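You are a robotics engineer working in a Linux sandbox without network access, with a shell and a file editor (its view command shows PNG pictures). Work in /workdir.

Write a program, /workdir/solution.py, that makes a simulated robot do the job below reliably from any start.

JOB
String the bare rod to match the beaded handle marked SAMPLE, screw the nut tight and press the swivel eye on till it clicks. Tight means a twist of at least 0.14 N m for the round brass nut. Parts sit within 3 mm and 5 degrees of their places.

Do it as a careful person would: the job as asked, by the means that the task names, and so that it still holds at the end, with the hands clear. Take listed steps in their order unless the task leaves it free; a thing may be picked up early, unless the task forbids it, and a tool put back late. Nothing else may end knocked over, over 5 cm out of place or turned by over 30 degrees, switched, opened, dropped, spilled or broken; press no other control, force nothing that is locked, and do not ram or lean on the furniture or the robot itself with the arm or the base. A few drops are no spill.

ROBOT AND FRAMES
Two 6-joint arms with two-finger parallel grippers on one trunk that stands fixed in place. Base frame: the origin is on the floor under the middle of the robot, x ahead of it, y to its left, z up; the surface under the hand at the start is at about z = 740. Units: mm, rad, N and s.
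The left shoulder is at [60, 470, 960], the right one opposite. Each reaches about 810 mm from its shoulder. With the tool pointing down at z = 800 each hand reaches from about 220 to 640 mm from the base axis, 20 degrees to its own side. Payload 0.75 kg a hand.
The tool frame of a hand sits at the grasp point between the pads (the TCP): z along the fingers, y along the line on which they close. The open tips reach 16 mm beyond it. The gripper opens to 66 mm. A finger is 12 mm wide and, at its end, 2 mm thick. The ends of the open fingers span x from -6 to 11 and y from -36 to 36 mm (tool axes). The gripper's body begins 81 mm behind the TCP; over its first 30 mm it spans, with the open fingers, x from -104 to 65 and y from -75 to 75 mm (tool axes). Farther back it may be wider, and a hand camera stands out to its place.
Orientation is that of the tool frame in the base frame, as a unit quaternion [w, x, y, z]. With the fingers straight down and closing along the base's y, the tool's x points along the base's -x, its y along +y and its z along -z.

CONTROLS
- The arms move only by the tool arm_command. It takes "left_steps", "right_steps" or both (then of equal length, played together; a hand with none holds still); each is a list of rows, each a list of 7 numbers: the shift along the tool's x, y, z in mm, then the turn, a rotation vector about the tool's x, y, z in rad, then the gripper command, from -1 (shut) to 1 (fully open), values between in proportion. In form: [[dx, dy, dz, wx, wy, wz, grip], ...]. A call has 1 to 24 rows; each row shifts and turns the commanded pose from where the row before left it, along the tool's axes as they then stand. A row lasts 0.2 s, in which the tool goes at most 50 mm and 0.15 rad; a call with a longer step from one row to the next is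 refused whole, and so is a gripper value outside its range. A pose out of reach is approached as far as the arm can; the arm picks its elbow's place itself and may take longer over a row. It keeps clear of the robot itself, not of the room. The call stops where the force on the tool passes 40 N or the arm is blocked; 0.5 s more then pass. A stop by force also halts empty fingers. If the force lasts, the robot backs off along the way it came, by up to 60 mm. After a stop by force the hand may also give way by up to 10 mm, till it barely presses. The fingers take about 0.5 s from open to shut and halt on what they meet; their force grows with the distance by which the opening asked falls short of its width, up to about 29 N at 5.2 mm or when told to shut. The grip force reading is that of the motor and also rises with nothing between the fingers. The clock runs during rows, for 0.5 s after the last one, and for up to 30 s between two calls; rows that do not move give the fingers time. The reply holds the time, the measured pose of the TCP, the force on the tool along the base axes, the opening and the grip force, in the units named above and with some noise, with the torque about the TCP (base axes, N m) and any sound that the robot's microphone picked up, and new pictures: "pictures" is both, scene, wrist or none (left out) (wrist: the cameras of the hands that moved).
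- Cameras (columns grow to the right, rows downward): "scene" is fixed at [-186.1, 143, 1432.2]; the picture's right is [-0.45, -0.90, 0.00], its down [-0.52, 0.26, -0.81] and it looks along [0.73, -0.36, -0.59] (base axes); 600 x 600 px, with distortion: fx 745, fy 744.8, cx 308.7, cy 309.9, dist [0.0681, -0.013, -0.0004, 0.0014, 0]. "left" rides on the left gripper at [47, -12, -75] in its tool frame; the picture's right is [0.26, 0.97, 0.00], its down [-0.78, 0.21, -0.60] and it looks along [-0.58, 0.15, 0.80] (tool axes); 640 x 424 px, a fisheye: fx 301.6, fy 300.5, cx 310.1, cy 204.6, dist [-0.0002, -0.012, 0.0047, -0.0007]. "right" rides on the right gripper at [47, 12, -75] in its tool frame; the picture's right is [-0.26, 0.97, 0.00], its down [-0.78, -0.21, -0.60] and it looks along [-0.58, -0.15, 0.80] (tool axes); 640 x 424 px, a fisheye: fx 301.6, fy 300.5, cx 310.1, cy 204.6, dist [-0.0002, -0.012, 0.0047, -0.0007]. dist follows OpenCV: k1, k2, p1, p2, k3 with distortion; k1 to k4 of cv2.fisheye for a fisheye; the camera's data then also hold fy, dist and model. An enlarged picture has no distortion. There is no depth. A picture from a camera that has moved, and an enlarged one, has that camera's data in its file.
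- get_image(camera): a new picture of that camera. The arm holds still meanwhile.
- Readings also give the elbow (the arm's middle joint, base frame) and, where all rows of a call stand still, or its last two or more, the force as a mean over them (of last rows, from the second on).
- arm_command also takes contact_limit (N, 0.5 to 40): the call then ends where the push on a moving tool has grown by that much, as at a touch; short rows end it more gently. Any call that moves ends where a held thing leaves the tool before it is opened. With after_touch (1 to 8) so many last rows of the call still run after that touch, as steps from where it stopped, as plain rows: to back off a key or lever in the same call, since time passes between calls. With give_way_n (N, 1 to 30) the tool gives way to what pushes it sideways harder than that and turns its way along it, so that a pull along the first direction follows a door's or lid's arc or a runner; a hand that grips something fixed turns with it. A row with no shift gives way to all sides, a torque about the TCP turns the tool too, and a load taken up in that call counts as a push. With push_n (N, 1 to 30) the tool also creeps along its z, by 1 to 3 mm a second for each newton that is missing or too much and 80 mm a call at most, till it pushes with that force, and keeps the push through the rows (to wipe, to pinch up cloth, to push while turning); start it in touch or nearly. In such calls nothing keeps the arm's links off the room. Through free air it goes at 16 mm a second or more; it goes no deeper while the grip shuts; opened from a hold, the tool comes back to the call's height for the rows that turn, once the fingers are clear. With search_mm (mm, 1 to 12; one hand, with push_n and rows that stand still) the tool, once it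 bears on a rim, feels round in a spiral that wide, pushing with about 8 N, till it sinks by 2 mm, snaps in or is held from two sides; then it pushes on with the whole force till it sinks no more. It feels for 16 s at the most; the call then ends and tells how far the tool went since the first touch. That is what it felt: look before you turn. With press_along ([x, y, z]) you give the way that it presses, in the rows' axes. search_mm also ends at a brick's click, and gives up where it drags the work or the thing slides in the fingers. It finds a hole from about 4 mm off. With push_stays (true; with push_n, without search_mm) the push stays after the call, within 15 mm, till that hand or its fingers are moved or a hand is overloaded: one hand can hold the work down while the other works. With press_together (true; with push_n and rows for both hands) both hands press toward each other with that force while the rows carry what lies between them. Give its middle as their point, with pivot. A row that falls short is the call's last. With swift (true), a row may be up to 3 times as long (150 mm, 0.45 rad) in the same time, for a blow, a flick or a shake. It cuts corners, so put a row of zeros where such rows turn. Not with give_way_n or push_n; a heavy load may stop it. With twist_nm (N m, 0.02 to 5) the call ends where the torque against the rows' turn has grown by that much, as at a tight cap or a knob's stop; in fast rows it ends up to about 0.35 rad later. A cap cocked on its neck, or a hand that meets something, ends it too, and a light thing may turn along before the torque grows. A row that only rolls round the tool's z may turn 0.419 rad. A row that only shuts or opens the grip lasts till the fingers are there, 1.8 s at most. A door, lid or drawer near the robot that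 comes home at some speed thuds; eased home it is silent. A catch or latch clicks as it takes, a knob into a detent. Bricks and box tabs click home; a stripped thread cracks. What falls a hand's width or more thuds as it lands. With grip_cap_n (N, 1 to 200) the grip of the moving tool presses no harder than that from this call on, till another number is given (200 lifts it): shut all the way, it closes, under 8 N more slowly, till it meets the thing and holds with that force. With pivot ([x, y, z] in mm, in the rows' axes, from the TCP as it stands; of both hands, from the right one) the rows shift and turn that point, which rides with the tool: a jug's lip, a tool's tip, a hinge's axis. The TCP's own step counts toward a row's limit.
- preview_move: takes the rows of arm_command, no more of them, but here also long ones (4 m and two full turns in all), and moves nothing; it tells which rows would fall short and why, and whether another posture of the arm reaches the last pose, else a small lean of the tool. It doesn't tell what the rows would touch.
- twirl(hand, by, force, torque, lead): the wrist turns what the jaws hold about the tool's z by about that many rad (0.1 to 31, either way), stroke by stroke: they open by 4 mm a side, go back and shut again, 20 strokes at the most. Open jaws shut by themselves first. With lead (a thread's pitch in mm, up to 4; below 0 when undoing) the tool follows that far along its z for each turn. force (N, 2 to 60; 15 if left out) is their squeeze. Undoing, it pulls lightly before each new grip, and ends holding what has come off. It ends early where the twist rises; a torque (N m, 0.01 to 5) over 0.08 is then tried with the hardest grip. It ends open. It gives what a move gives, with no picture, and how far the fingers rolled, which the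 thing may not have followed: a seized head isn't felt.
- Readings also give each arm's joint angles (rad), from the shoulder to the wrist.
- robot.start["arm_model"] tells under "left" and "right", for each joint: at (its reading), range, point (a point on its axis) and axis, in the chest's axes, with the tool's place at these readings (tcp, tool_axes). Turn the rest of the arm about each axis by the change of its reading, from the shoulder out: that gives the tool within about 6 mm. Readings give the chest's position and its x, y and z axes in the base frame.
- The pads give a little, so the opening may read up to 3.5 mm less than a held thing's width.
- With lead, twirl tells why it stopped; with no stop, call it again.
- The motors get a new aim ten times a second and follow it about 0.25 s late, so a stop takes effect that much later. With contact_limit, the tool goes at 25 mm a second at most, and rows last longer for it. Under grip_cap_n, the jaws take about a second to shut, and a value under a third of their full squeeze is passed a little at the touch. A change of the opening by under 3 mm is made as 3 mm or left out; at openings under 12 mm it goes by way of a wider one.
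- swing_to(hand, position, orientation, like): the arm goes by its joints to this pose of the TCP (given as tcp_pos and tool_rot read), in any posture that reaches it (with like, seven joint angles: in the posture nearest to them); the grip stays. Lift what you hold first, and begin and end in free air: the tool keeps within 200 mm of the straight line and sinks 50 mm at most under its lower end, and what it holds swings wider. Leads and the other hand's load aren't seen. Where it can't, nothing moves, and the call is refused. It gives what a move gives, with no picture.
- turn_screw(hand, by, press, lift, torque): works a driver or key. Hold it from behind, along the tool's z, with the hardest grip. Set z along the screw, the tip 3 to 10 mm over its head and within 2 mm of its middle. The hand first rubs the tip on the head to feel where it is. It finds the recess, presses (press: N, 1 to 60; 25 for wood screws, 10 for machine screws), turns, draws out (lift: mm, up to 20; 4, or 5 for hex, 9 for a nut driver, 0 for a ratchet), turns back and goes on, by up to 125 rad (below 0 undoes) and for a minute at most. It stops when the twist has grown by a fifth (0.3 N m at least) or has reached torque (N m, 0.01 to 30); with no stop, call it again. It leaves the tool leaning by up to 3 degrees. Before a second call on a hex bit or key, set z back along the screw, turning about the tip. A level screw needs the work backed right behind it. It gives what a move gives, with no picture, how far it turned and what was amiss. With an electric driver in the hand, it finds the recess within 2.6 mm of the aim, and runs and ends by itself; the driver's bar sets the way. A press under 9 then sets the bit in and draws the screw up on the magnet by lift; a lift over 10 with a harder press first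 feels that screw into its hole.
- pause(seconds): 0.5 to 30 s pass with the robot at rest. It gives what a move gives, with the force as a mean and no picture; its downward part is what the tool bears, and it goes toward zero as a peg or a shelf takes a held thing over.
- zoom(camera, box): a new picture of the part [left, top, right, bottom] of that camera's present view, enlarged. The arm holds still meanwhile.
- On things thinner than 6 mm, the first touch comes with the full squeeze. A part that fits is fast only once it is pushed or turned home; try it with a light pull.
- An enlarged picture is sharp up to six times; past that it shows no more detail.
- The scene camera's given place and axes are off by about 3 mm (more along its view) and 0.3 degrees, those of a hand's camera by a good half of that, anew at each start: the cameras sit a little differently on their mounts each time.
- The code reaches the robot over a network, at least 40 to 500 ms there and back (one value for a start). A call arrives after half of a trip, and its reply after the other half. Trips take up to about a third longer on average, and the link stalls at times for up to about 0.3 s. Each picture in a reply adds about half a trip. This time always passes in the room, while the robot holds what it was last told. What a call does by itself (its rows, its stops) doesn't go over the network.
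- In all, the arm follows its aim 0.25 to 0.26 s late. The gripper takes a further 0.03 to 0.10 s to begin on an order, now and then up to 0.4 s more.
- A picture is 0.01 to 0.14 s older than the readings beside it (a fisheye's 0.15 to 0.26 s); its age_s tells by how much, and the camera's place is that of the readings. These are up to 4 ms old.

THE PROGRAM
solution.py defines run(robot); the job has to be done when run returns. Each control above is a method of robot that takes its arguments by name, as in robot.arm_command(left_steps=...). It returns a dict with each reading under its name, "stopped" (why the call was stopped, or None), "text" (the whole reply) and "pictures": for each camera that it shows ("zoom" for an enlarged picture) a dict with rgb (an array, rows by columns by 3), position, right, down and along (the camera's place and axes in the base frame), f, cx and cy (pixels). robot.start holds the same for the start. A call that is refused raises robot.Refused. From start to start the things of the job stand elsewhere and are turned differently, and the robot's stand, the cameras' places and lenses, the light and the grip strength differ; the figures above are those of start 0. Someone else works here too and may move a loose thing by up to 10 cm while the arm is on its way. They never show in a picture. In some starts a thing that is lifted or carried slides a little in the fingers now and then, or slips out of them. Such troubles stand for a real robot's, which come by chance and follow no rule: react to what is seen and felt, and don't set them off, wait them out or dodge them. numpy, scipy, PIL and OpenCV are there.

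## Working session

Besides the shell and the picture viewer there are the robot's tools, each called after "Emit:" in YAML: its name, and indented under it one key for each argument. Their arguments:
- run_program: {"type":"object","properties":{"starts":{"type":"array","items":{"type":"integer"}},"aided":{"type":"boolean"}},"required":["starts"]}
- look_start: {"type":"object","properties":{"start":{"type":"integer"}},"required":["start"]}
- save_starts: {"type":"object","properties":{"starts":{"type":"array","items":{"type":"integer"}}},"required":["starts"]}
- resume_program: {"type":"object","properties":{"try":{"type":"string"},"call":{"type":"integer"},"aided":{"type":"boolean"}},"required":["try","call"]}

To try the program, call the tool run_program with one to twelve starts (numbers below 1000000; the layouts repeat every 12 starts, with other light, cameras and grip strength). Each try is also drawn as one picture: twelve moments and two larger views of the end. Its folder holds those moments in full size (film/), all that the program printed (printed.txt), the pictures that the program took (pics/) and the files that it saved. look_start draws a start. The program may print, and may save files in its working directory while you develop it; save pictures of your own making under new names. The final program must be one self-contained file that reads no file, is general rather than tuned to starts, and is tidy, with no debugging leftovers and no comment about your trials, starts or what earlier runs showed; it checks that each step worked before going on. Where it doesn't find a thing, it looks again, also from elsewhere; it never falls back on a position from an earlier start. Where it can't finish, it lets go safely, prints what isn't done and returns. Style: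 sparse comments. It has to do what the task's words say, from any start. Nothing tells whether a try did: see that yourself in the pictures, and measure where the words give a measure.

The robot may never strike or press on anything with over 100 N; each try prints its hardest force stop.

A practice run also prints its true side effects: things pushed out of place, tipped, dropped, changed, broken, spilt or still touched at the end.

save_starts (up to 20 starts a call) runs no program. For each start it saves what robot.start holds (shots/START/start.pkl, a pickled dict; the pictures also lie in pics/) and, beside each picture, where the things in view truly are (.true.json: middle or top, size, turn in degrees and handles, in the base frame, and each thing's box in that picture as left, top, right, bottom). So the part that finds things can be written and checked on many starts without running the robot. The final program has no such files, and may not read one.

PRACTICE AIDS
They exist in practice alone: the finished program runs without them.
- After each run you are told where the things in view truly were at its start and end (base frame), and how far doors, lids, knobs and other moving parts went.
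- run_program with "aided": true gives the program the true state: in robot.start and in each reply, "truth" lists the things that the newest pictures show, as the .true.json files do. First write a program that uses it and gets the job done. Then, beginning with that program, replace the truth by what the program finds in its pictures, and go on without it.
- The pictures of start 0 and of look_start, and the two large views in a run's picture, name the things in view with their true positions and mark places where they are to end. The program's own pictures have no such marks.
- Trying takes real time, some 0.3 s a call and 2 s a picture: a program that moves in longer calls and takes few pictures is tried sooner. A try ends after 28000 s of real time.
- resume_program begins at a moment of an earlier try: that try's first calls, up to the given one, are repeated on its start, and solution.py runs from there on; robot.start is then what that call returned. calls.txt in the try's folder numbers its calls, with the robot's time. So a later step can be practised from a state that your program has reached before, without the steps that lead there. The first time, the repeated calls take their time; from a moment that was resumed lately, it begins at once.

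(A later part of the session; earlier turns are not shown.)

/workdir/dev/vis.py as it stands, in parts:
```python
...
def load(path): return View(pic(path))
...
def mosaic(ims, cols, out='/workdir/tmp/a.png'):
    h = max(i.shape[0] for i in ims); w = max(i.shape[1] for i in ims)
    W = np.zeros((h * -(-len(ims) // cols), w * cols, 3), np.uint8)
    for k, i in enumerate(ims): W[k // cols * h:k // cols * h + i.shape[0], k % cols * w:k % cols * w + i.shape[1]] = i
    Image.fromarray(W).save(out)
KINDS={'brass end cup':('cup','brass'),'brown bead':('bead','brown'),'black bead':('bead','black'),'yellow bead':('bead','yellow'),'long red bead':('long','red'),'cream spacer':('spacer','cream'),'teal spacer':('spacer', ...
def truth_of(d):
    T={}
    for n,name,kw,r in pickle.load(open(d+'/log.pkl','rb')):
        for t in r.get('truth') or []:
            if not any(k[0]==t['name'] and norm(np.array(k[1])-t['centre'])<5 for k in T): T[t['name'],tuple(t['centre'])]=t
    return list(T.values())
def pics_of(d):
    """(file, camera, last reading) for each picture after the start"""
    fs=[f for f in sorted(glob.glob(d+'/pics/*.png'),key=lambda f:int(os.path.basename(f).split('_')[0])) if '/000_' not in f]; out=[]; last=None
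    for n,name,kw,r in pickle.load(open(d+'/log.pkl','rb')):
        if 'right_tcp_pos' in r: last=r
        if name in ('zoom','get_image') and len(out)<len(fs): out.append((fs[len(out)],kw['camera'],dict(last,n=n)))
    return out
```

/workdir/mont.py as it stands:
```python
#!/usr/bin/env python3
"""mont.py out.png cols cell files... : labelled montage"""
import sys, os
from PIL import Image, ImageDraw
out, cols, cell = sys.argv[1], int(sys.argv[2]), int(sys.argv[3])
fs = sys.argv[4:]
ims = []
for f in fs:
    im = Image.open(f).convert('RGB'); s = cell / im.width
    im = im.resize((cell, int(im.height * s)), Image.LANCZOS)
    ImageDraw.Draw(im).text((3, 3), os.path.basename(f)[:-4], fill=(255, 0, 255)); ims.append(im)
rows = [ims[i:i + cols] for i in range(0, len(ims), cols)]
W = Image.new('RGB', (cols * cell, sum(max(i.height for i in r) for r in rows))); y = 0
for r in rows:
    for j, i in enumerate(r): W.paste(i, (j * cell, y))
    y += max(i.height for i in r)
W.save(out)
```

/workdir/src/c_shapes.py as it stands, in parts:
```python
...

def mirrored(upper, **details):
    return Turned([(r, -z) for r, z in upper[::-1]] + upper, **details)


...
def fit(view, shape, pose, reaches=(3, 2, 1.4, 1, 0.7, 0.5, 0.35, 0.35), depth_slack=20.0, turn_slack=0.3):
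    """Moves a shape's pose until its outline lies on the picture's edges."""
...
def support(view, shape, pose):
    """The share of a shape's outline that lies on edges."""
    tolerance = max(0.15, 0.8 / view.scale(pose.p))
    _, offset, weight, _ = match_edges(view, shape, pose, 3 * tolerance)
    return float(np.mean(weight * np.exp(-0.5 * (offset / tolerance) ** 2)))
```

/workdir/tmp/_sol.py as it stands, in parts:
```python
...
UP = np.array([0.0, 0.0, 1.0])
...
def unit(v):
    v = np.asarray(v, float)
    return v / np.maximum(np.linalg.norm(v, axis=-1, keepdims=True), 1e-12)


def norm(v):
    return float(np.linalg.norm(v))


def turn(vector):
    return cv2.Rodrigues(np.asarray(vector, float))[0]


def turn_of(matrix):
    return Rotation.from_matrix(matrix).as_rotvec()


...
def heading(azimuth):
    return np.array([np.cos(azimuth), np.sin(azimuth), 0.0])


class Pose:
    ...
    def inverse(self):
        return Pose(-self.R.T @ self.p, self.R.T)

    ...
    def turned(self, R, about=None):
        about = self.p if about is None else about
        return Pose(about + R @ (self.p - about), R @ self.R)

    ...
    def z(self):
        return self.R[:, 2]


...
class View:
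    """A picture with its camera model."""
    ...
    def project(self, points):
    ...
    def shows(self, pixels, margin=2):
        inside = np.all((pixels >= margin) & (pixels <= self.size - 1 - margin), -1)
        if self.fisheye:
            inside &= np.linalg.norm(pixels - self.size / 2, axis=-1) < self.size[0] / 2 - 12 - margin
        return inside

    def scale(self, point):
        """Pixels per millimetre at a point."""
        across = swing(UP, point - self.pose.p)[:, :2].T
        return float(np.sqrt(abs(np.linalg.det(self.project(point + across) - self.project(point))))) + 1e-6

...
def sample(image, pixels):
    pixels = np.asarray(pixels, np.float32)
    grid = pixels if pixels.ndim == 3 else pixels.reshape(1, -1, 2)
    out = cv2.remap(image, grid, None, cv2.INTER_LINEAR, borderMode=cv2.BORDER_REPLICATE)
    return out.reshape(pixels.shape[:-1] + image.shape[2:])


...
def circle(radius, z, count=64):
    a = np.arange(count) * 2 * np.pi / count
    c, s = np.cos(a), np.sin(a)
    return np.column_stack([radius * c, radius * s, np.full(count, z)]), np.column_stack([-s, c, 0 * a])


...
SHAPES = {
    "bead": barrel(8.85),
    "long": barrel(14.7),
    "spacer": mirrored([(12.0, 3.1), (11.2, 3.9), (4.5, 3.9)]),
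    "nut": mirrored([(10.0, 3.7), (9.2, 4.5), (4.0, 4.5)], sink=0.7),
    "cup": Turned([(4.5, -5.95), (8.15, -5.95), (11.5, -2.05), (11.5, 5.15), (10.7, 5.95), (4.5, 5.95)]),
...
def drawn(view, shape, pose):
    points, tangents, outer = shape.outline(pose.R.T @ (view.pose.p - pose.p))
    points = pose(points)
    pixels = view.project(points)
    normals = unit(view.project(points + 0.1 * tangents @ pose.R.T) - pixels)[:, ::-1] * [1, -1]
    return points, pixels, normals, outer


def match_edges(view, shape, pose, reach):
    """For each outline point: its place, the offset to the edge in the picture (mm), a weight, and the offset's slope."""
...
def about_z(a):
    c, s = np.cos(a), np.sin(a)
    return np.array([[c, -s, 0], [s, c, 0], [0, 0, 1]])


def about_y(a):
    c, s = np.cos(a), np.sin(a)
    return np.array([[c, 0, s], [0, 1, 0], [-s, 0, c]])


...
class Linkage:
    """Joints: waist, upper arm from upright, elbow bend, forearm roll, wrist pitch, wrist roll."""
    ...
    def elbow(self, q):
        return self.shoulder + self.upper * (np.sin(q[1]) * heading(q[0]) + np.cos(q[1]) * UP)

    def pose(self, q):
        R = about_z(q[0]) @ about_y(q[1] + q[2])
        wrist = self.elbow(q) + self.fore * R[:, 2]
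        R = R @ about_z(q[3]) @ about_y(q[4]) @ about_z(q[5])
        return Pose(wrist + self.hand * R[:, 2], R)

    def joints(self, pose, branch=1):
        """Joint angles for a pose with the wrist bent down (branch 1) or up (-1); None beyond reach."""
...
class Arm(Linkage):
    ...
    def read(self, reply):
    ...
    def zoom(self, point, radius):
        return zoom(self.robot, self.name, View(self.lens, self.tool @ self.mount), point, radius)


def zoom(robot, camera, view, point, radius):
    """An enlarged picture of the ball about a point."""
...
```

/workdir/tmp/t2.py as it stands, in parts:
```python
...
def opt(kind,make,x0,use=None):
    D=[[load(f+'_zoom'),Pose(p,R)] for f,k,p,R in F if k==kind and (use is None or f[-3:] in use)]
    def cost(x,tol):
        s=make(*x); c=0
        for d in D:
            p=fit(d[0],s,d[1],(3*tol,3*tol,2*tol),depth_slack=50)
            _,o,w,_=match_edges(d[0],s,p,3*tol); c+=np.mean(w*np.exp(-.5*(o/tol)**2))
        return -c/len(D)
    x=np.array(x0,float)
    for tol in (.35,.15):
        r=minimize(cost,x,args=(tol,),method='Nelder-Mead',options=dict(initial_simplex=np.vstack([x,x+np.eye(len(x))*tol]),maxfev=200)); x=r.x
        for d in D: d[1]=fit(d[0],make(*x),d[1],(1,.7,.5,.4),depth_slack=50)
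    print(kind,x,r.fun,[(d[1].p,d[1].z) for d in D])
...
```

```bash
cd /workdir
cat > tmp/t5.py <<'E'
import sys; sys.path.insert(0,'dev')
from vis import *
from scipy.optimize import least_squares
E={**pickle.load(open('tmp/E5.pkl','rb')),**pickle.load(open('tmp/E6.pkl','rb'))}
def P(r,h): q=r[h+'_tool_rot']; return Pose(r[h+'_tcp_pos'],Rotation.from_quat(q[1:]+q[:1]).as_matrix())
for st in (2,4):
    D=[]
    for d in (f'runs/005_start{st}',f'runs/006_start{st}'):
        s=pickle.load(open(d+'/log.pkl','rb'))[0][3]; K=Linkage(s['arm_model']['right'],np.array(s['chest position']))
        for f,cam,r in pics_of(d):
            if cam=='right' and f in E and E[f][2]>.74:
                T=P(r,'right'); D.append((K.joints(T),T,Pose(*E[f][:2])@T,f))
    def model(x,q):
        T=K.pose(q); e=K.elbow(q); w=T.p-200*T.z; u=heading(q[0]); S=K.shoulder; g=T.p-110*T.z
        t1=(.4*(e-S)+.5*((e+w)/2-S)+.3*(w-S)+.7*(g-S))@u/600; t2=(.5*((w-e)/2)+.3*(w-e)+.7*(g-e))@u/400
        dq=x[:6].copy(); dq[1]+=x[18]*t1; dq[2]+=x[19]*t2; dq[4]+=x[20]*(T.z@u)
        return Pose(x[12:15]*100)@(K.pose(q+dq)@Pose(x[6:9]*100,turn(x[9:12]))).turned(turn(x[15:18]),S)
    def res(x):
        return np.array([np.concatenate([(m.p-T.p)@about_z(q[0]),np.degrees(turn_of(m.R@T.R.T))@about_z(q[0])*5]) for q,_,T,_ in D for m in [model(x,q)]])
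    print('start',st,len(D))
    for name,idx in [('joints',range(6)),('joints+tooloff',range(9)),('joints+tool',range(12)),('joints+baseoff',[*range(6),12,13,14]),('joints+tooloff+baseoff',[*range(9),12,13,14]),('+baserot',[*range(9),12,13,14,15,16]),('j+t+b+sag',[*range(9),12,13,14,18,19,20]),('all',range(21))]:
        idx=list(idx)
        def f(y): x=np.zeros(21); x[idx]=y; return np.concatenate([res(x).ravel(),y*10])
        y=least_squares(f,np.zeros(len(idx)),loss='soft_l1',f_scale=2).x; x=np.zeros(21); x[idx]=y; r=res(x)
        print('%24s'%name,(1.48*np.median(abs(r),0)/[1,1,1,5,5,5]).round(2),(y*100).round(1))
E
python3 tmp/t5.py
```

```text
start 2 38
                  joints [1.99 4.   1.37 0.18 0.25 0.14] [ 0.8  1.4 -2.2 -5.5  6.5 -1.3]
          joints+tooloff [1.03 1.34 1.19 0.17 0.25 0.13] [ 0.9  3.1 -3.6 -5.5  6.1 -1.2  5.3 -0.3 -3. ]
             joints+tool [1.01 1.42 1.22 0.26 0.17 0.11] [ 1.   3.  -3.5 -5.7  5.9 -0.5  5.3 -0.2 -3.  -0.3  0.2 -0.5]
          joints+baseoff [1.29 2.59 1.01 0.13 0.19 0.14] [ 2.1  0.6 -0.3 -5.6  5.5  0.   6.3 -1.4  3.1]
  joints+tooloff+baseoff [0.72 0.52 0.88 0.11 0.21 0.11] [ 1.8  0.9 -1.  -5.5  5.9 -0.3  5.5  0.5 -4.1  8.7  2.  -1.3]
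                +baserot [0.59 0.48 0.79 0.14 0.2  0.11] [ 1.8 -0.1 -1.  -5.4  6.  -0.3  5.4  0.6 -3.8  8.8  1.6 -1.2 -0.7  0.6]
               j+t+b+sag [0.72 0.47 0.84 0.11 0.23 0.11] [ 1.8  0.5 -0.7 -5.6  5.9 -0.2  5.5  0.6 -4.2  9.2  2.3 -1.7  0.2 -0.1  0.1]
                     all [0.58 0.54 0.6  0.1  0.18 0.08] [ 0.9 -0.2 -1.1 -5.5  5.9 -0.1  5.3  0.7 -3.6 -0.4 -0.  -0.1  9.   1.8 -1.1 -0.9  0.5  0.9  0.1  0.3  0. ]
start 4 36
                  joints [1.5  1.44 2.84 0.28 0.21 0.12] [ 1.3  3.  -2.5 -7.   4.4  5.4]
          joints+tooloff [1.23 1.74 1.99 0.27 0.23 0.15] [ 1.6  2.4 -2.4 -7.   4.8  5.6 -1.  -1.3  2.5]
             joints+tool [1.31 1.78 1.99 0.22 0.21 0.12] [ 1.5  2.2 -2.2 -6.7  4.6  2.7 -0.9 -1.4  2.8  0.4  0.4  2.7]
          joints+baseoff [1.18 1.09 1.1  0.3  0.2  0.18] [ 2.4 -0.2  0.4 -7.1  4.8  6.5 10.2  3.  -3.5]
  joints+tooloff+baseoff [1.02 1.07 1.   0.3  0.2  0.18] [ 2.4 -0.2  0.4 -7.1  4.7  6.4  0.  -0.8  1.   9.6  3.4 -2.2]
                +baserot [0.99 0.87 0.98 0.23 0.18 0.09] [ 2.3 -0.9  0.5 -6.5  4.8  6.3 -0.4 -0.6  1.8 10.1  2.7 -1.7 -0.9  0.1]
               j+t+b+sag [0.92 1.04 0.95 0.29 0.18 0.19] [ 2.4 -0.3  0.  -7.1  4.8  6.5  0.1 -0.7  0.8  9.9  3.5 -2.4  0.   0.6 -0.7]
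                     all [0.93 0.94 0.9  0.17 0.19 0.1 ] [ 1.2 -0.7 -0.  -6.5  4.7  3.1 -0.3 -0.6  1.9  0.3  0.2  3.1 10.   2.4 -1.5 -0.7  0.1  1.2 -0.1  0.6 -0.5]
```

```bash
cd /workdir
./mont.py tmp/a.png 3 640 $(ls runs/006_start4/pics/*zoom.png | tail -4 | head -3)
```

```text
(no output)
```

View /workdir/tmp/a.png

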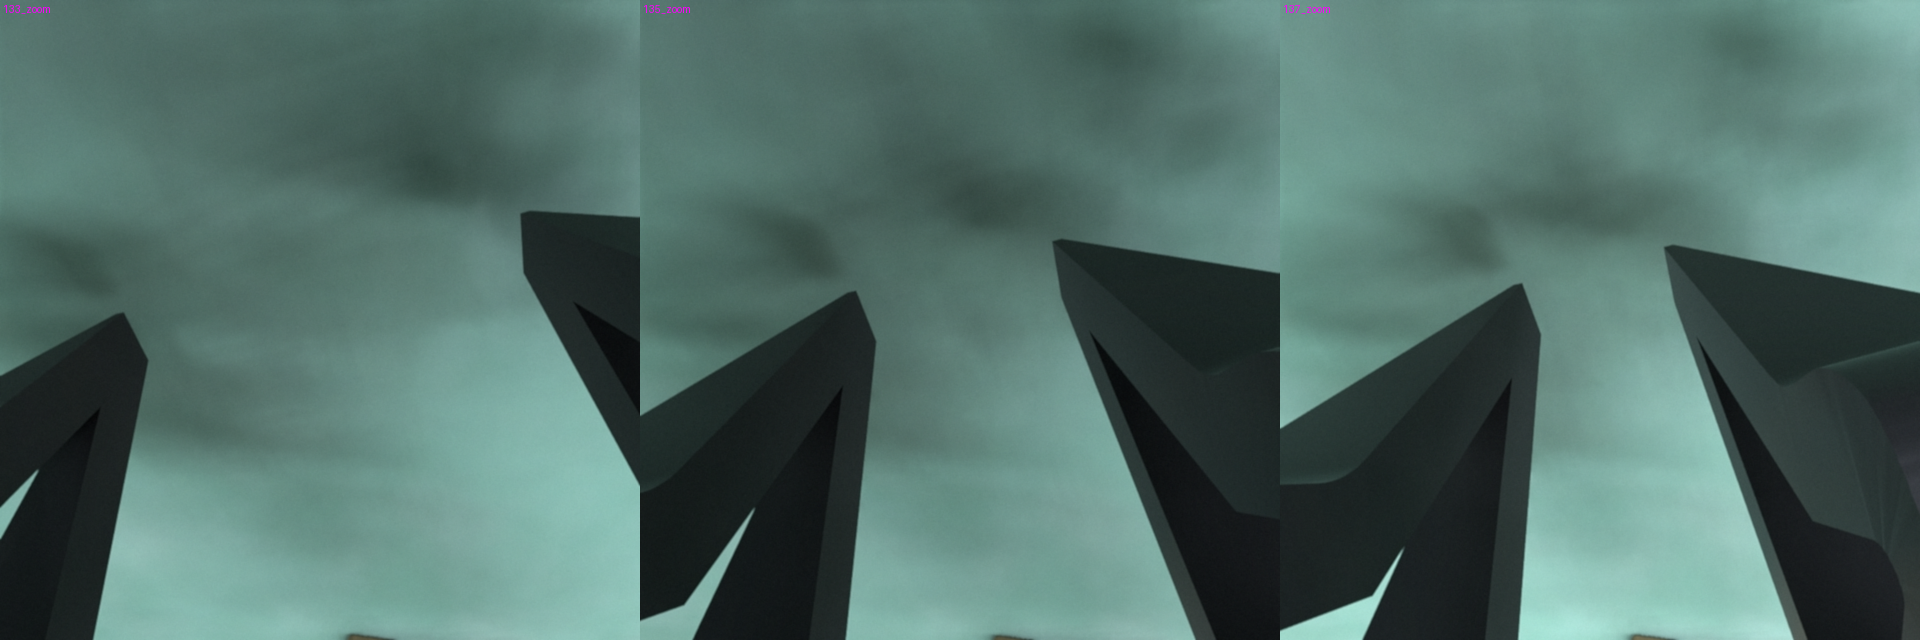

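```bash
cd /workdir && cat > tmp/t6.py <<'E'
import sys; sys.path.insert(0,'dev')
from vis import *
from scipy.optimize import least_squares, minimize
def P(r,h): q=r[h+'_tool_rot']; return Pose(r[h+'_tcp_pos'],Rotation.from_quat(q[1:]+q[:1]).as_matrix())
Z=[x for x in pics_of('runs/006_start4') if 'zoom' in x[0]][-4:-1]
V=[]
for f,c,r in Z:
    v=load(f); v.pose=P(r,'right').inverse()@v.pose; V.append((v,r['right_opening']))
print(V[0][0].pose.p)
obs={'A':[((124,313),(521,213)),((216,291),(413,241)),((242,283),(384,247))],'B':[((148,360),(524,272)),((236,342),(421,296)),((261,335),(394,300))],'H':[((100,407),(573,302)),((203,387),(450,332)),((232,378),(418,338))],
}
def f(x): return np.concatenate([V[i][0].project(x[3*k:3*k+3]*[1,0,1]+[0,s*(V[i][1]/2+x[3*k+1])+x[9],0])-o[i][j] for k,o in enumerate(obs.values()) for i in range(3) for j,s in enumerate((-1,1))])
r=least_squares(f,[6,0,16,-6,0,16,0,0,0,0]); print(r.x,np.abs(r.fun).max())
dy=r.x[9]
def line(obs,x0,zs):
    def f(x):
        out=[]
        for i,s,uv in obs:
            a,b=[V[i][0].project([x[k],s*(V[i][1]/2+x[k+1])+dy,z]) for k,z in zip((0,2),zs)]
            d=unit(b-a); out.append(d[0]*(uv-a)[1]-d[1]*(uv-a)[0])
        return np.concatenate([out,(x-x0)*.02])
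    r=least_squares(f,x0); print(r.x,np.abs(r.fun).max())
z=r.x[2]
line([(0,-1,(148,360)),(0,-1,(93,639)),(0,1,(524,272)),(0,1,(639,484)),(1,-1,(207,639)),(1,1,(556,639)),(2,-1,(239,639)),(2,1,(512,639)),(2,-1,(261,335)),(2,1,(394,300))],[-6,0,-20,0],(z,z-50))
line([(0,-1,(116,314)),(0,-1,(0,376)),(0,1,(530,211)),(0,1,(639,217)),(1,-1,(208,293)),(1,-1,(0,415)),(1,1,(421,239)),(1,1,(639,273)),(2,-1,(235,284)),(2,-1,(0,428)),(2,1,(392,245)),(2,1,(639,293))],[6,2,20,20],(z,z-50))
E
python3 tmp/t6.py
```

```text
[ 47.65  11.78 -75.21]
[ 8.78  0.05 14.43 -0.76 -0.15 13.82  2.61  1.77 -3.69  1.05] 1.8588442828028064
[ -0.32  -0.36 -17.79   4.51] 2.2412873619509384
[ 8.64  1.83 19.8  21.77] 1.2487864649670826
```

```bash
cd /workdir && python3 - <<'E'
s=open('src/c_shapes.py').read()
s=s.replace('''def mirrored(''','''class Wires:
    """Straight edges that are always in sight."""
    free_turns = 3

    def __init__(self, segments, spacing=1.0):
        runs = [np.linspace(a, b, int(norm(np.subtract(b, a)) / spacing) + 3)[1:-1] for a, b in segments]
        self.points = np.vstack(runs)
        self.tangents = np.vstack([np.tile(unit(np.subtract(b, a)), (len(r), 1)) for r, (a, b) in zip(runs, segments)])

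    def outline(self, eye):
        return self.points, self.tangents, np.ones(len(self.points), bool)


def finger_edges(opening):
    edges = np.array([[(8.8, 0, 16.0), (-0.7, -0.1, 15.4)], [(-0.6, -0.3, 15.3), (-9.0, 2.1, -9.0)],
                      [(8.65, 1.8, 16.0), (13.1, 9.8, -4.0)]]) + [0, opening / 2, 0]
    return Wires(np.vstack([edges, edges * [1, -1, 1]]), 0.7)


def mirrored(''',1)
open('src/c_shapes.py','w').write(s)
E
cat > tmp/t7.py <<'E'
import sys; sys.path.insert(0,'dev')
from vis import *
def P(r,h): q=r[h+'_tool_rot']; return Pose(r[h+'_tcp_pos'],Rotation.from_quat(q[1:]+q[:1]).as_matrix())
for h in ('right','left'):
  A=[]
  for s in range(12):
    d=pickle.load(open(f'shots/{s}/start.pkl','rb')); v=View(d['pictures'][h]); v.pose=P(d,h).inverse()@v.pose
    sh=finger_edges(d[h+'_opening']); p=fit(v,sh,Pose([0,0,0]),(6,5,4,3,2,1.5,1,.7,.5),turn_slack=.002); A.append(p.p)
    print(h,s,v.pose.p.round(1),p.p.round(1),round(support(v,sh,p),2),v.f[0])
  print(np.mean(A,0),np.std(A,0))
E
python3 tmp/t7.py
```

```text
right 0 [ 46.8  11.5 -75. ] [-2.6 -2.6  2.2] 0.89 301.6
right 1 [ 47.5  11.9 -74.7] [-0.9 -1.2  2.5] 0.94 301.6
right 2 [ 47.2  13.4 -74.9] [-5.2 -0.2  3.4] 0.96 301.6
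right 3 [ 48.1  12.7 -75. ] [-0.6 -0.3  1.5] 0.91 301.6
right 4 [ 47.2  11.6 -75.1] [-0.3  0.7 -1.7] 0.95 301.6
right 5 [ 47.9  11.8 -74.8] [-0.1 -0.1  0.6] 0.94 301.6
right 6 [ 47.8  13.  -75. ] [ 2.3  1.2 -1.4] 0.95 301.6
right 7 [ 46.3  12.4 -75.1] [-0.7 -2.1  0.8] 0.95 301.6
right 8 [ 46.   13.2 -74.8] [-2.8 -0.6  1.8] 0.91 301.6
right 9 [ 47.5  13.6 -75.1] [-1.6  1.5  2.3] 0.95 301.6
right 10 [ 46.5  12.3 -74.8] [ 0.6 -0.6 -0. ] 0.93 301.6
right 11 [ 47.6  11.9 -75. ] [ 1.4 -1.4 -0.6] 0.95 301.6
[-0.87 -0.46  0.94] [1.94 1.19 1.55]
left 0 [ 48.2 -12.2 -76.3] [ 3.4  0.1 -1.3] 0.91 301.6
left 1 [ 47.5 -12.1 -75.8] [ 0.9  1.1 -2.5] 0.96 301.6
left 2 [ 46.4 -12.5 -75.5] [-1.7 -1.4 -0.4] 0.93 301.6
left 3 [ 46.2 -11.8 -75.6] [-0.8 -1.2 -2. ] 0.96 301.6
left 4 [ 47.5 -12.2 -75.4] [-0.9  1.9  2.9] 0.9 301.6
left 5 [ 47.4 -11.7 -75.8] [-0.7  1.7  1.3] 0.94 301.6
left 6 [ 46.3 -12.  -75.9] [-2.1  0.6  2.9] 0.94 301.6
left 7 [ 47.3 -13.1 -75.6] [-2.1 -0.  -2.2] 0.9 301.6
left 8 [ 46.9 -12.9 -75.8] [-2.4 -1.5 -0.8] 0.93 301.6
left 9 [ 46.2 -12.8 -76. ] [ 0.3 -1.4 -2.6] 0.94 301.6
left 10 [ 47.4 -13.2 -75.5] [ 0.3 -1.8 -1.3] 0.9 301.6
left 11 [ 47.4 -11.8 -75.7] [-0.8  0.6  1.7] 0.93 301.6
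[-0.54 -0.1  -0.35] [1.57 1.26 1.97]
```

```bash
cd /workdir
cat > tmp/t8.py <<'E'
import sys; sys.path.insert(0,'dev')
from vis import *
from scipy.optimize import minimize
import itertools
def P(r,h): q=r[h+'_tool_rot']; return Pose(r[h+'_tcp_pos'],Rotation.from_quat(q[1:]+q[:1]).as_matrix())
def boxes(w):
    B=[]
    for lo,hi in ((10,16),(4,10),(-4,4),(-16,-4),(-32,-16)):
        h=16-lo
        for s in (1,-1): B.append((0,-.8-.35*h,8.8+.23*h,*sorted((s*w/2,s*(w/2+1.8+.4*h))),lo,hi))
    for s in (1,-1): B.append((0,-27,30,*sorted((s*w/2,s*(w/2+28))),-81,-32))
    B+=[(0,-20,20,-75,75,-106,-81),(0,-28,28,-50,50,-106,-81),(0,-36,36,-22,22,-106,-81),(0,-25,25,-32,32,-135,-106),(0,20,66,-2,25,-95,-72),(0,-106,-60,-23,23,-150,-98),(0,-60,-25,-20,20,-140,-112)]
    B+=[(1,-26,26,-30,30,-15,66),(2,-20,20,-32,32,-100,15),(3,-18,18,-20,20,0,200),(3,-25,25,-52,52,-20,60)]
    return B
def edges(b):
    c=list(itertools.product(b[0:2],b[2:4],b[4:6])); return [(p,q) for p,q in itertools.combinations(c,2) if sum(a!=b for a,b in zip(p,q))==1]
ims=[]
for st,x,sel in ((2,[1.8,.9,-1,-5.5,5.9,-.3,8.7,2,-1.3],(0,2,4,5)),(4,[2.4,-.2,.4,-7.1,4.7,6.4,9.6,3.4,-2.2],(1,3))):
    d=f'runs/006_start{st}'; s=pickle.load(open(d+'/log.pkl','rb'))[0][3]; K=Linkage(s['arm_model']['right'],np.array(s['chest position'])); K2=Linkage(s['arm_model']['right'],np.array(s['chest position'])+x[6:])
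    for f,c,r in [[p for p in pics_of(d) if p[1]=='scene'][i] for i in sel]:
        v=load(f); q=K.joints(P(r,'right'))+np.array(x[:6])/100; T=K2.pose(q); w=T.p-K.hand*T.z; R=about_z(q[0])@about_y(q[1]+q[2])
        F=[T,Pose(w,T.R@about_z(-q[5])),Pose(w,R@about_z(q[3])),Pose(K2.elbow(q),R)]
        k=3; im=cv2.resize((255*(v.rgb/255.)**.6).astype('uint8'),None,fx=k,fy=k,interpolation=cv2.INTER_CUBIC)
        for b in boxes(66):
            hull=cv2.convexHull(((v.project(F[b[0]](np.array(edges(b[1:])).reshape(-1,3)))+.5)*k).astype(np.int32)); cv2.polylines(im,[hull],True,[(255,0,255),(0,255,255),(255,255,0),(255,80,0)][b[0]],1,cv2.LINE_AA)
        c=v.project(T.p-130*T.z-40*heading(q[0]))*k; n=int(330*v.scale(w)*k)
        ims.append(cv2.resize(cv2.getRectSubPix(im,(n,n),tuple(map(float,c))),(600,600),interpolation=cv2.INTER_AREA))
mosaic(ims,3)
E=pickle.load(open('tmp/E5.pkl','rb'))
def rect(x0,x1,y,z): c=[(x0,-y,z),(x1,-y,z),(x1,y,z),(x0,y,z)]; return list(zip(c,c[1:]+c[:1]))
for which in (0,1):
    D=[]
    for d in sorted(glob.glob('runs/005*')):
        rod=[np.array(t['centre']) for t in truth_of(d) if 'rod' in t['name']][0]+np.array([185,-85,0])*which; rod[2]=740
        D.append([load(sorted(glob.glob(d+'/pics/*zoom.png'))[-6+which]),Pose(rod)])
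    make=lambda a,b,c,bx,by,bz:Wires(rect(-a,b,c,6)+rect(-bx,bx,by,bz)+rect(-bx,bx,by,6)[2:],2)
    x=np.array([38,38,43,19,26,42.])
    def cost(x,tol):
        s=make(*x); c=0
        for v,p in D:
            p=fit(v,s,p,(8,6,4,3,3*tol,2*tol),depth_slack=1,turn_slack=.003); _,o,w,_=match_edges(v,s,p,3*tol); c+=np.mean(w*np.exp(-.5*(o/tol)**2))
        return -c/len(D)
    for tol in (1.5,.6):
        r=minimize(cost,x,args=(tol,),method='Nelder-Mead',options=dict(initial_simplex=np.vstack([x,x+np.eye(len(x))*tol*2]),maxfev=150)); x=r.x; print(x,r.fun)
E
python3 tmp/t8.py
```

```text
[39.96 39.35 44.88 19.98 26.   45.34] -0.8506883533912797
[40.17 39.49 44.88 19.87 25.89 45.3 ] -0.794927639009626
[39.59 39.8  45.02 19.91 25.79 45.45] -0.7852357212686057
[39.9  39.77 44.89 19.92 25.84 45.41] -0.7225617076173867
```

View /workdir/tmp/a.png

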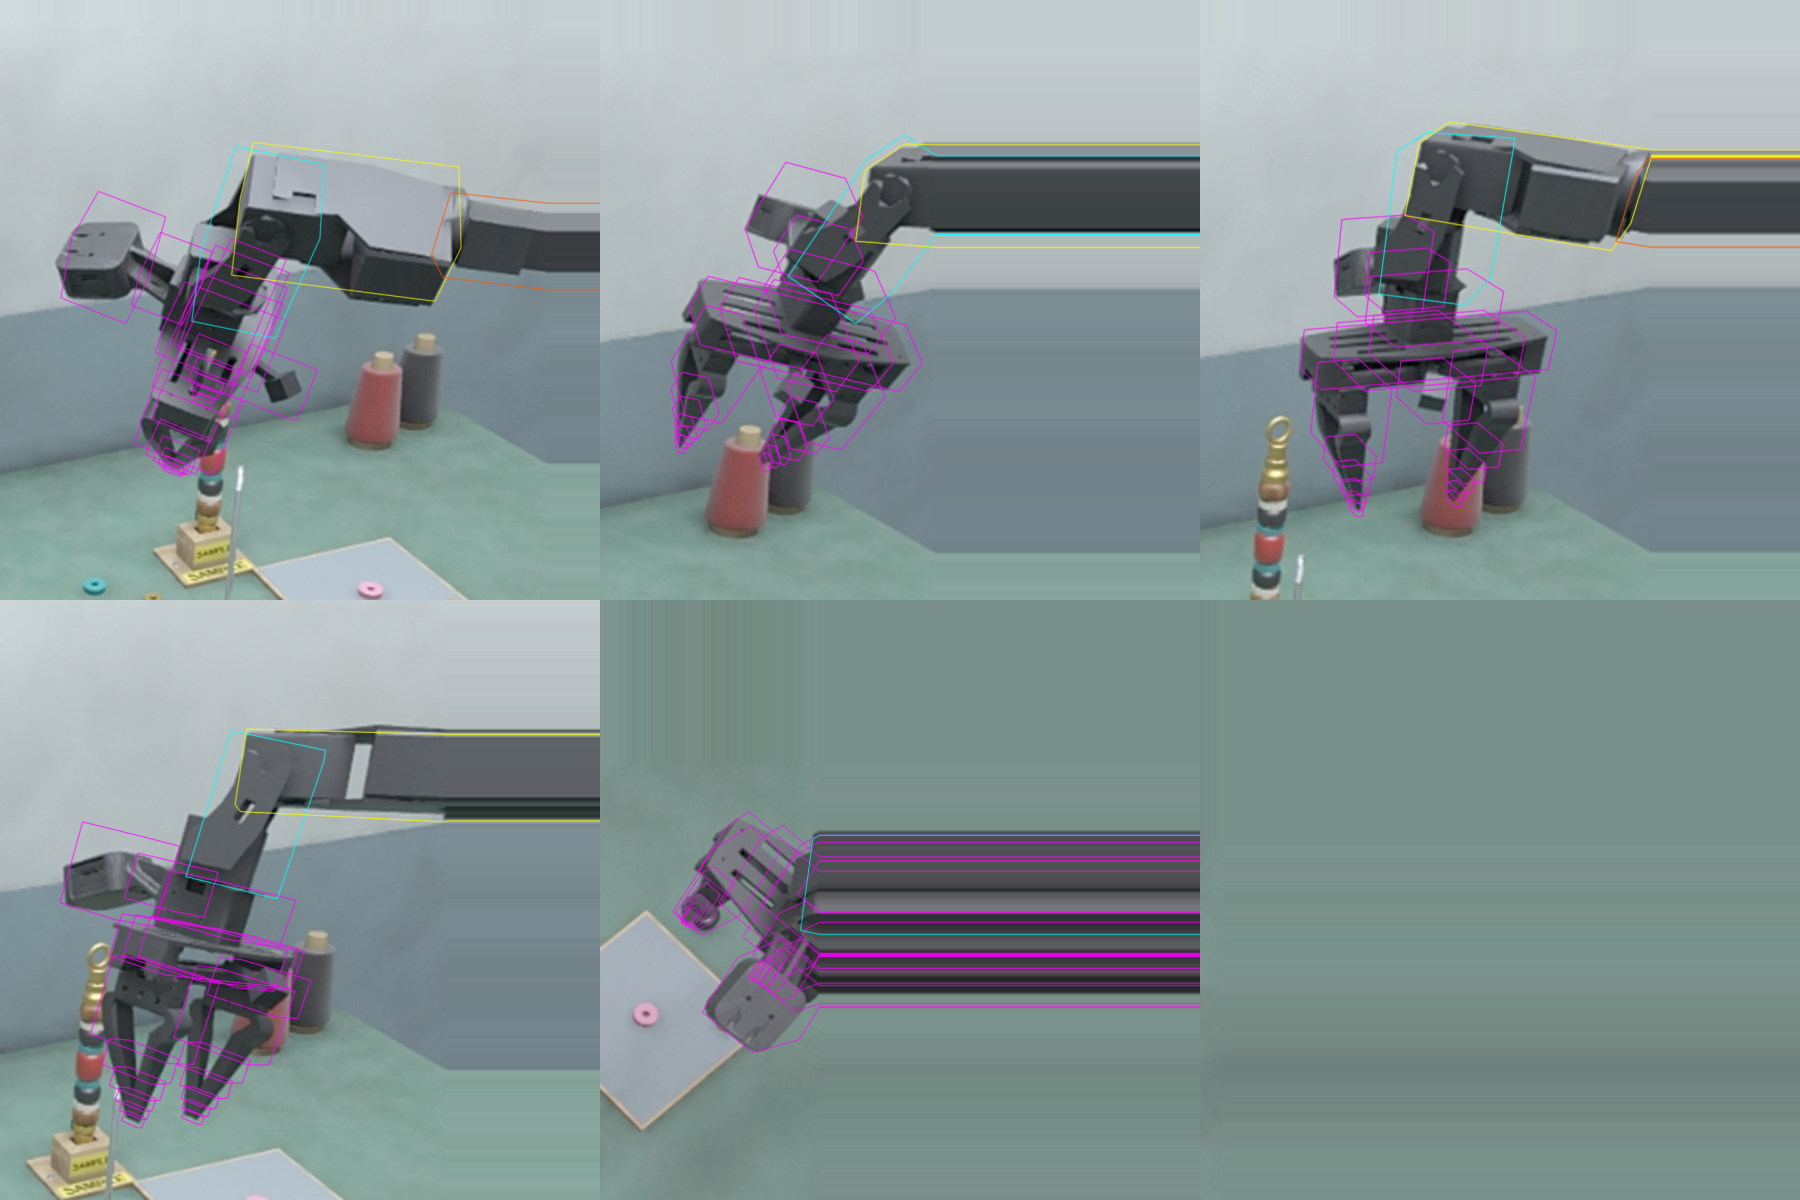

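```bash
cd /workdir
cat > tmp/t9.py <<'E'
import sys; sys.path.insert(0,'dev')
from vis import *
E=pickle.load(open('tmp/E5.pkl','rb'))
def feat(rgb):
    l=np.log(cv2.GaussianBlur(rgb.astype(np.float32),(0,0),1)+8); return np.dstack([l[...,0]-l[...,1],l[...,2]-l[...,1],l.max(2)])
S={}
for d in sorted(glob.glob('runs/005*')):
    T=truth_of(d); lastE=None; refs={}
    rod=[np.array(t['centre']) for t in T if 'rod' in t['name']][0]; rod[2]=740
    for f,cam,r in pics_of(d):
        if 'zoom' not in f:
            lastE=E.get(f); continue
        v=load(f)
        if cam!='scene':
            if lastE is None or lastE[2]<.7: continue
            v.pose=Pose(*lastE[:2])@v.pose
        F=feat(v.rgb); m=(F[...,0]<-.1)&(F[...,0]>-.5)&(F[...,1]<.02)&(F[...,1]>-.35)&(F[...,2]>3.9)
        if m.mean()<.1: continue
        ref=np.median(F[m],0); refs.setdefault(cam,[]).append(ref); F=F-ref
        S.setdefault('bench',[]).append(F[m][::4000])
        for t in T:
            c=np.array(t['centre'])
            if t['name'] in KINDS and t['tilt'] in (0,180) and v.shows(v.project(c),30) and v.scale(c)>1.5:
                k,col=KINDS[t['name']]; s=SHAPES[k]; p=fit(v,s,Pose(c,turn([np.radians(t['tilt']),0,0])),(8,6,4,3,2,1,1,.5),depth_slack=2,turn_slack=.02)
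                if support(v,s,p)<.6: continue
                _,px,_,o=drawn(v,s,p); cc=v.project(p.p); M=np.zeros(F.shape[:2],'uint8'); cv2.fillConvexPoly(M,cv2.convexHull((cc+(px[o]-cc)*.88).astype(np.int32)),1)
                cv2.circle(M,tuple(v.project(p.p+UP*s.top).astype(int).tolist()),int(5*v.scale(c)),0,-1); x=F[M>0]; S.setdefault(col,[]).append(x[::max(1,len(x)//40)])
        for name,pts in (('wood',[rod+[-30,-10,8],rod+[-30,20,8],rod+[-20,0,25],rod+[0,26,25],rod+[-15,0,47]]),('board',[np.array(t['centre'])+o for t in T if t['name']=='bead board' for o in ([30,0,4],[0,40,4],[-40,0,4])])):
            for X in pts:
                if v.shows(v.project(X)) and v.scale(X)>1: S.setdefault(name,[]).append(sample(F,v.project(X))[None])
    print(d,{c:(np.mean(x,0).round(2),np.std(x,0).round(2)) for c,x in refs.items()})
col=dict(bench=(0,160,0),board=(130,150,255),wood=(255,140,0),brass=(140,130,0),brown=(110,50,10),black=(0,0,0),yellow=(255,230,0),red=(255,0,0),cream=(170,170,170),teal=(0,200,200),pink=(255,100,220))
ims=[np.full((800,800,3),255,'uint8') for _ in range(2)]
for k in col:
    X=np.vstack(S[k]); print(k,len(S[k]),np.percentile(X,5,0).round(2),np.median(X,0).round(2),np.percentile(X,95,0).round(2))
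    for x in X:
        cv2.circle(ims[0],(int(280+x[0]*280),int(280-x[1]*400)),1,col[k],-1); cv2.circle(ims[1],(int(280+x[0]*280),int(300-x[2]*280)),1,col[k],-1)
mosaic(ims,2); pickle.dump(S,open('tmp/S.pkl','wb'))
E
python3 tmp/t9.py
```

```text
runs/005_start1 {'scene': (array([-0.26, -0.11,  4.89], dtype=float32), array([0.01, 0.  , 0.04], dtype=float32)), 'right': (array([-0.24, -0.1 ,  5.01], dtype=float32), array([0.01, 0.  , 0.05], dtype=float32))}
runs/005_start10 {'scene': (array([-0.26, -0.13,  4.91], dtype=float32), array([0.01, 0.  , 0.08], dtype=float32)), 'right': (array([-0.23, -0.17,  4.9 ], dtype=float32), array([0.  , 0.  , 0.04], dtype=float32))}
runs/005_start11 {'scene': (array([-0.24, -0.12,  4.86], dtype=float32), array([0.01, 0.  , 0.05], dtype=float32)), 'right': (array([-0.27, -0.11,  4.76], dtype=float32), array([0.01, 0.  , 0.07], dtype=float32))}
runs/005_start2 {'scene': (array([-0.31, -0.09,  4.95], dtype=float32), array([0.01, 0.  , 0.04], dtype=float32)), 'right': (array([-0.27, -0.1 ,  4.85], dtype=float32), array([0.01, 0.  , 0.03], dtype=float32))}
runs/005_start4 {'scene': (array([-0.27, -0.07,  4.84], dtype=float32), array([0.01, 0.  , 0.05], dtype=float32)), 'right': (array([-0.3 , -0.06,  4.95], dtype=float32), array([0.01, 0.  , 0.06], dtype=float32))}
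runs/005_start8 {'scene': (array([-0.24, -0.1 ,  4.86], dtype=float32), array([0.01, 0.  , 0.06], dtype=float32)), 'right': (array([-0.23, -0.12,  4.94], dtype=float32), array([0.01, 0.  , 0.05], dtype=float32))}
bench 134 [-0.03 -0.01 -0.18] [ 0. -0. -0.] [0.04 0.02 0.07]
board 72 [-0.5   0.13 -0.11] [0.18 0.16 0.3 ] [0.19 0.17 0.36]
wood 148 [ 0.39 -0.24 -0.29] [ 0.42 -0.14  0.3 ] [ 0.46 -0.1   0.46]
brass 18 [ 0.21 -0.66 -0.44] [ 0.39 -0.51  0.15] [ 0.46 -0.37  0.66]
brown 18 [ 0.43 -0.36 -0.78] [ 0.61 -0.27  0.02] [0.66 0.   0.28]
black 12 [-0.   -0.02 -1.3 ] [ 0.24  0.14 -0.84] [ 0.29  0.18 -0.03]
yellow 8 [ 0.35 -1.1  -0.19] [ 0.44 -0.89  0.53] [ 0.47 -0.37  0.66]
red 8 [ 0.68 -0.06 -0.64] [ 1.16  0.01 -0.  ] [1.37 0.13 0.46]Traceback (most recent call last):
  File "/workdir/tmp/t9.py", line 35, in <module>
    X=np.vstack(S[k]); print(k,len(S[k]),np.percentile(X,5,0).round(2),np.median(X,0).round(2),np.percentile(X,95,0).round(2))
                ~^^^
KeyError: 'cream'
```

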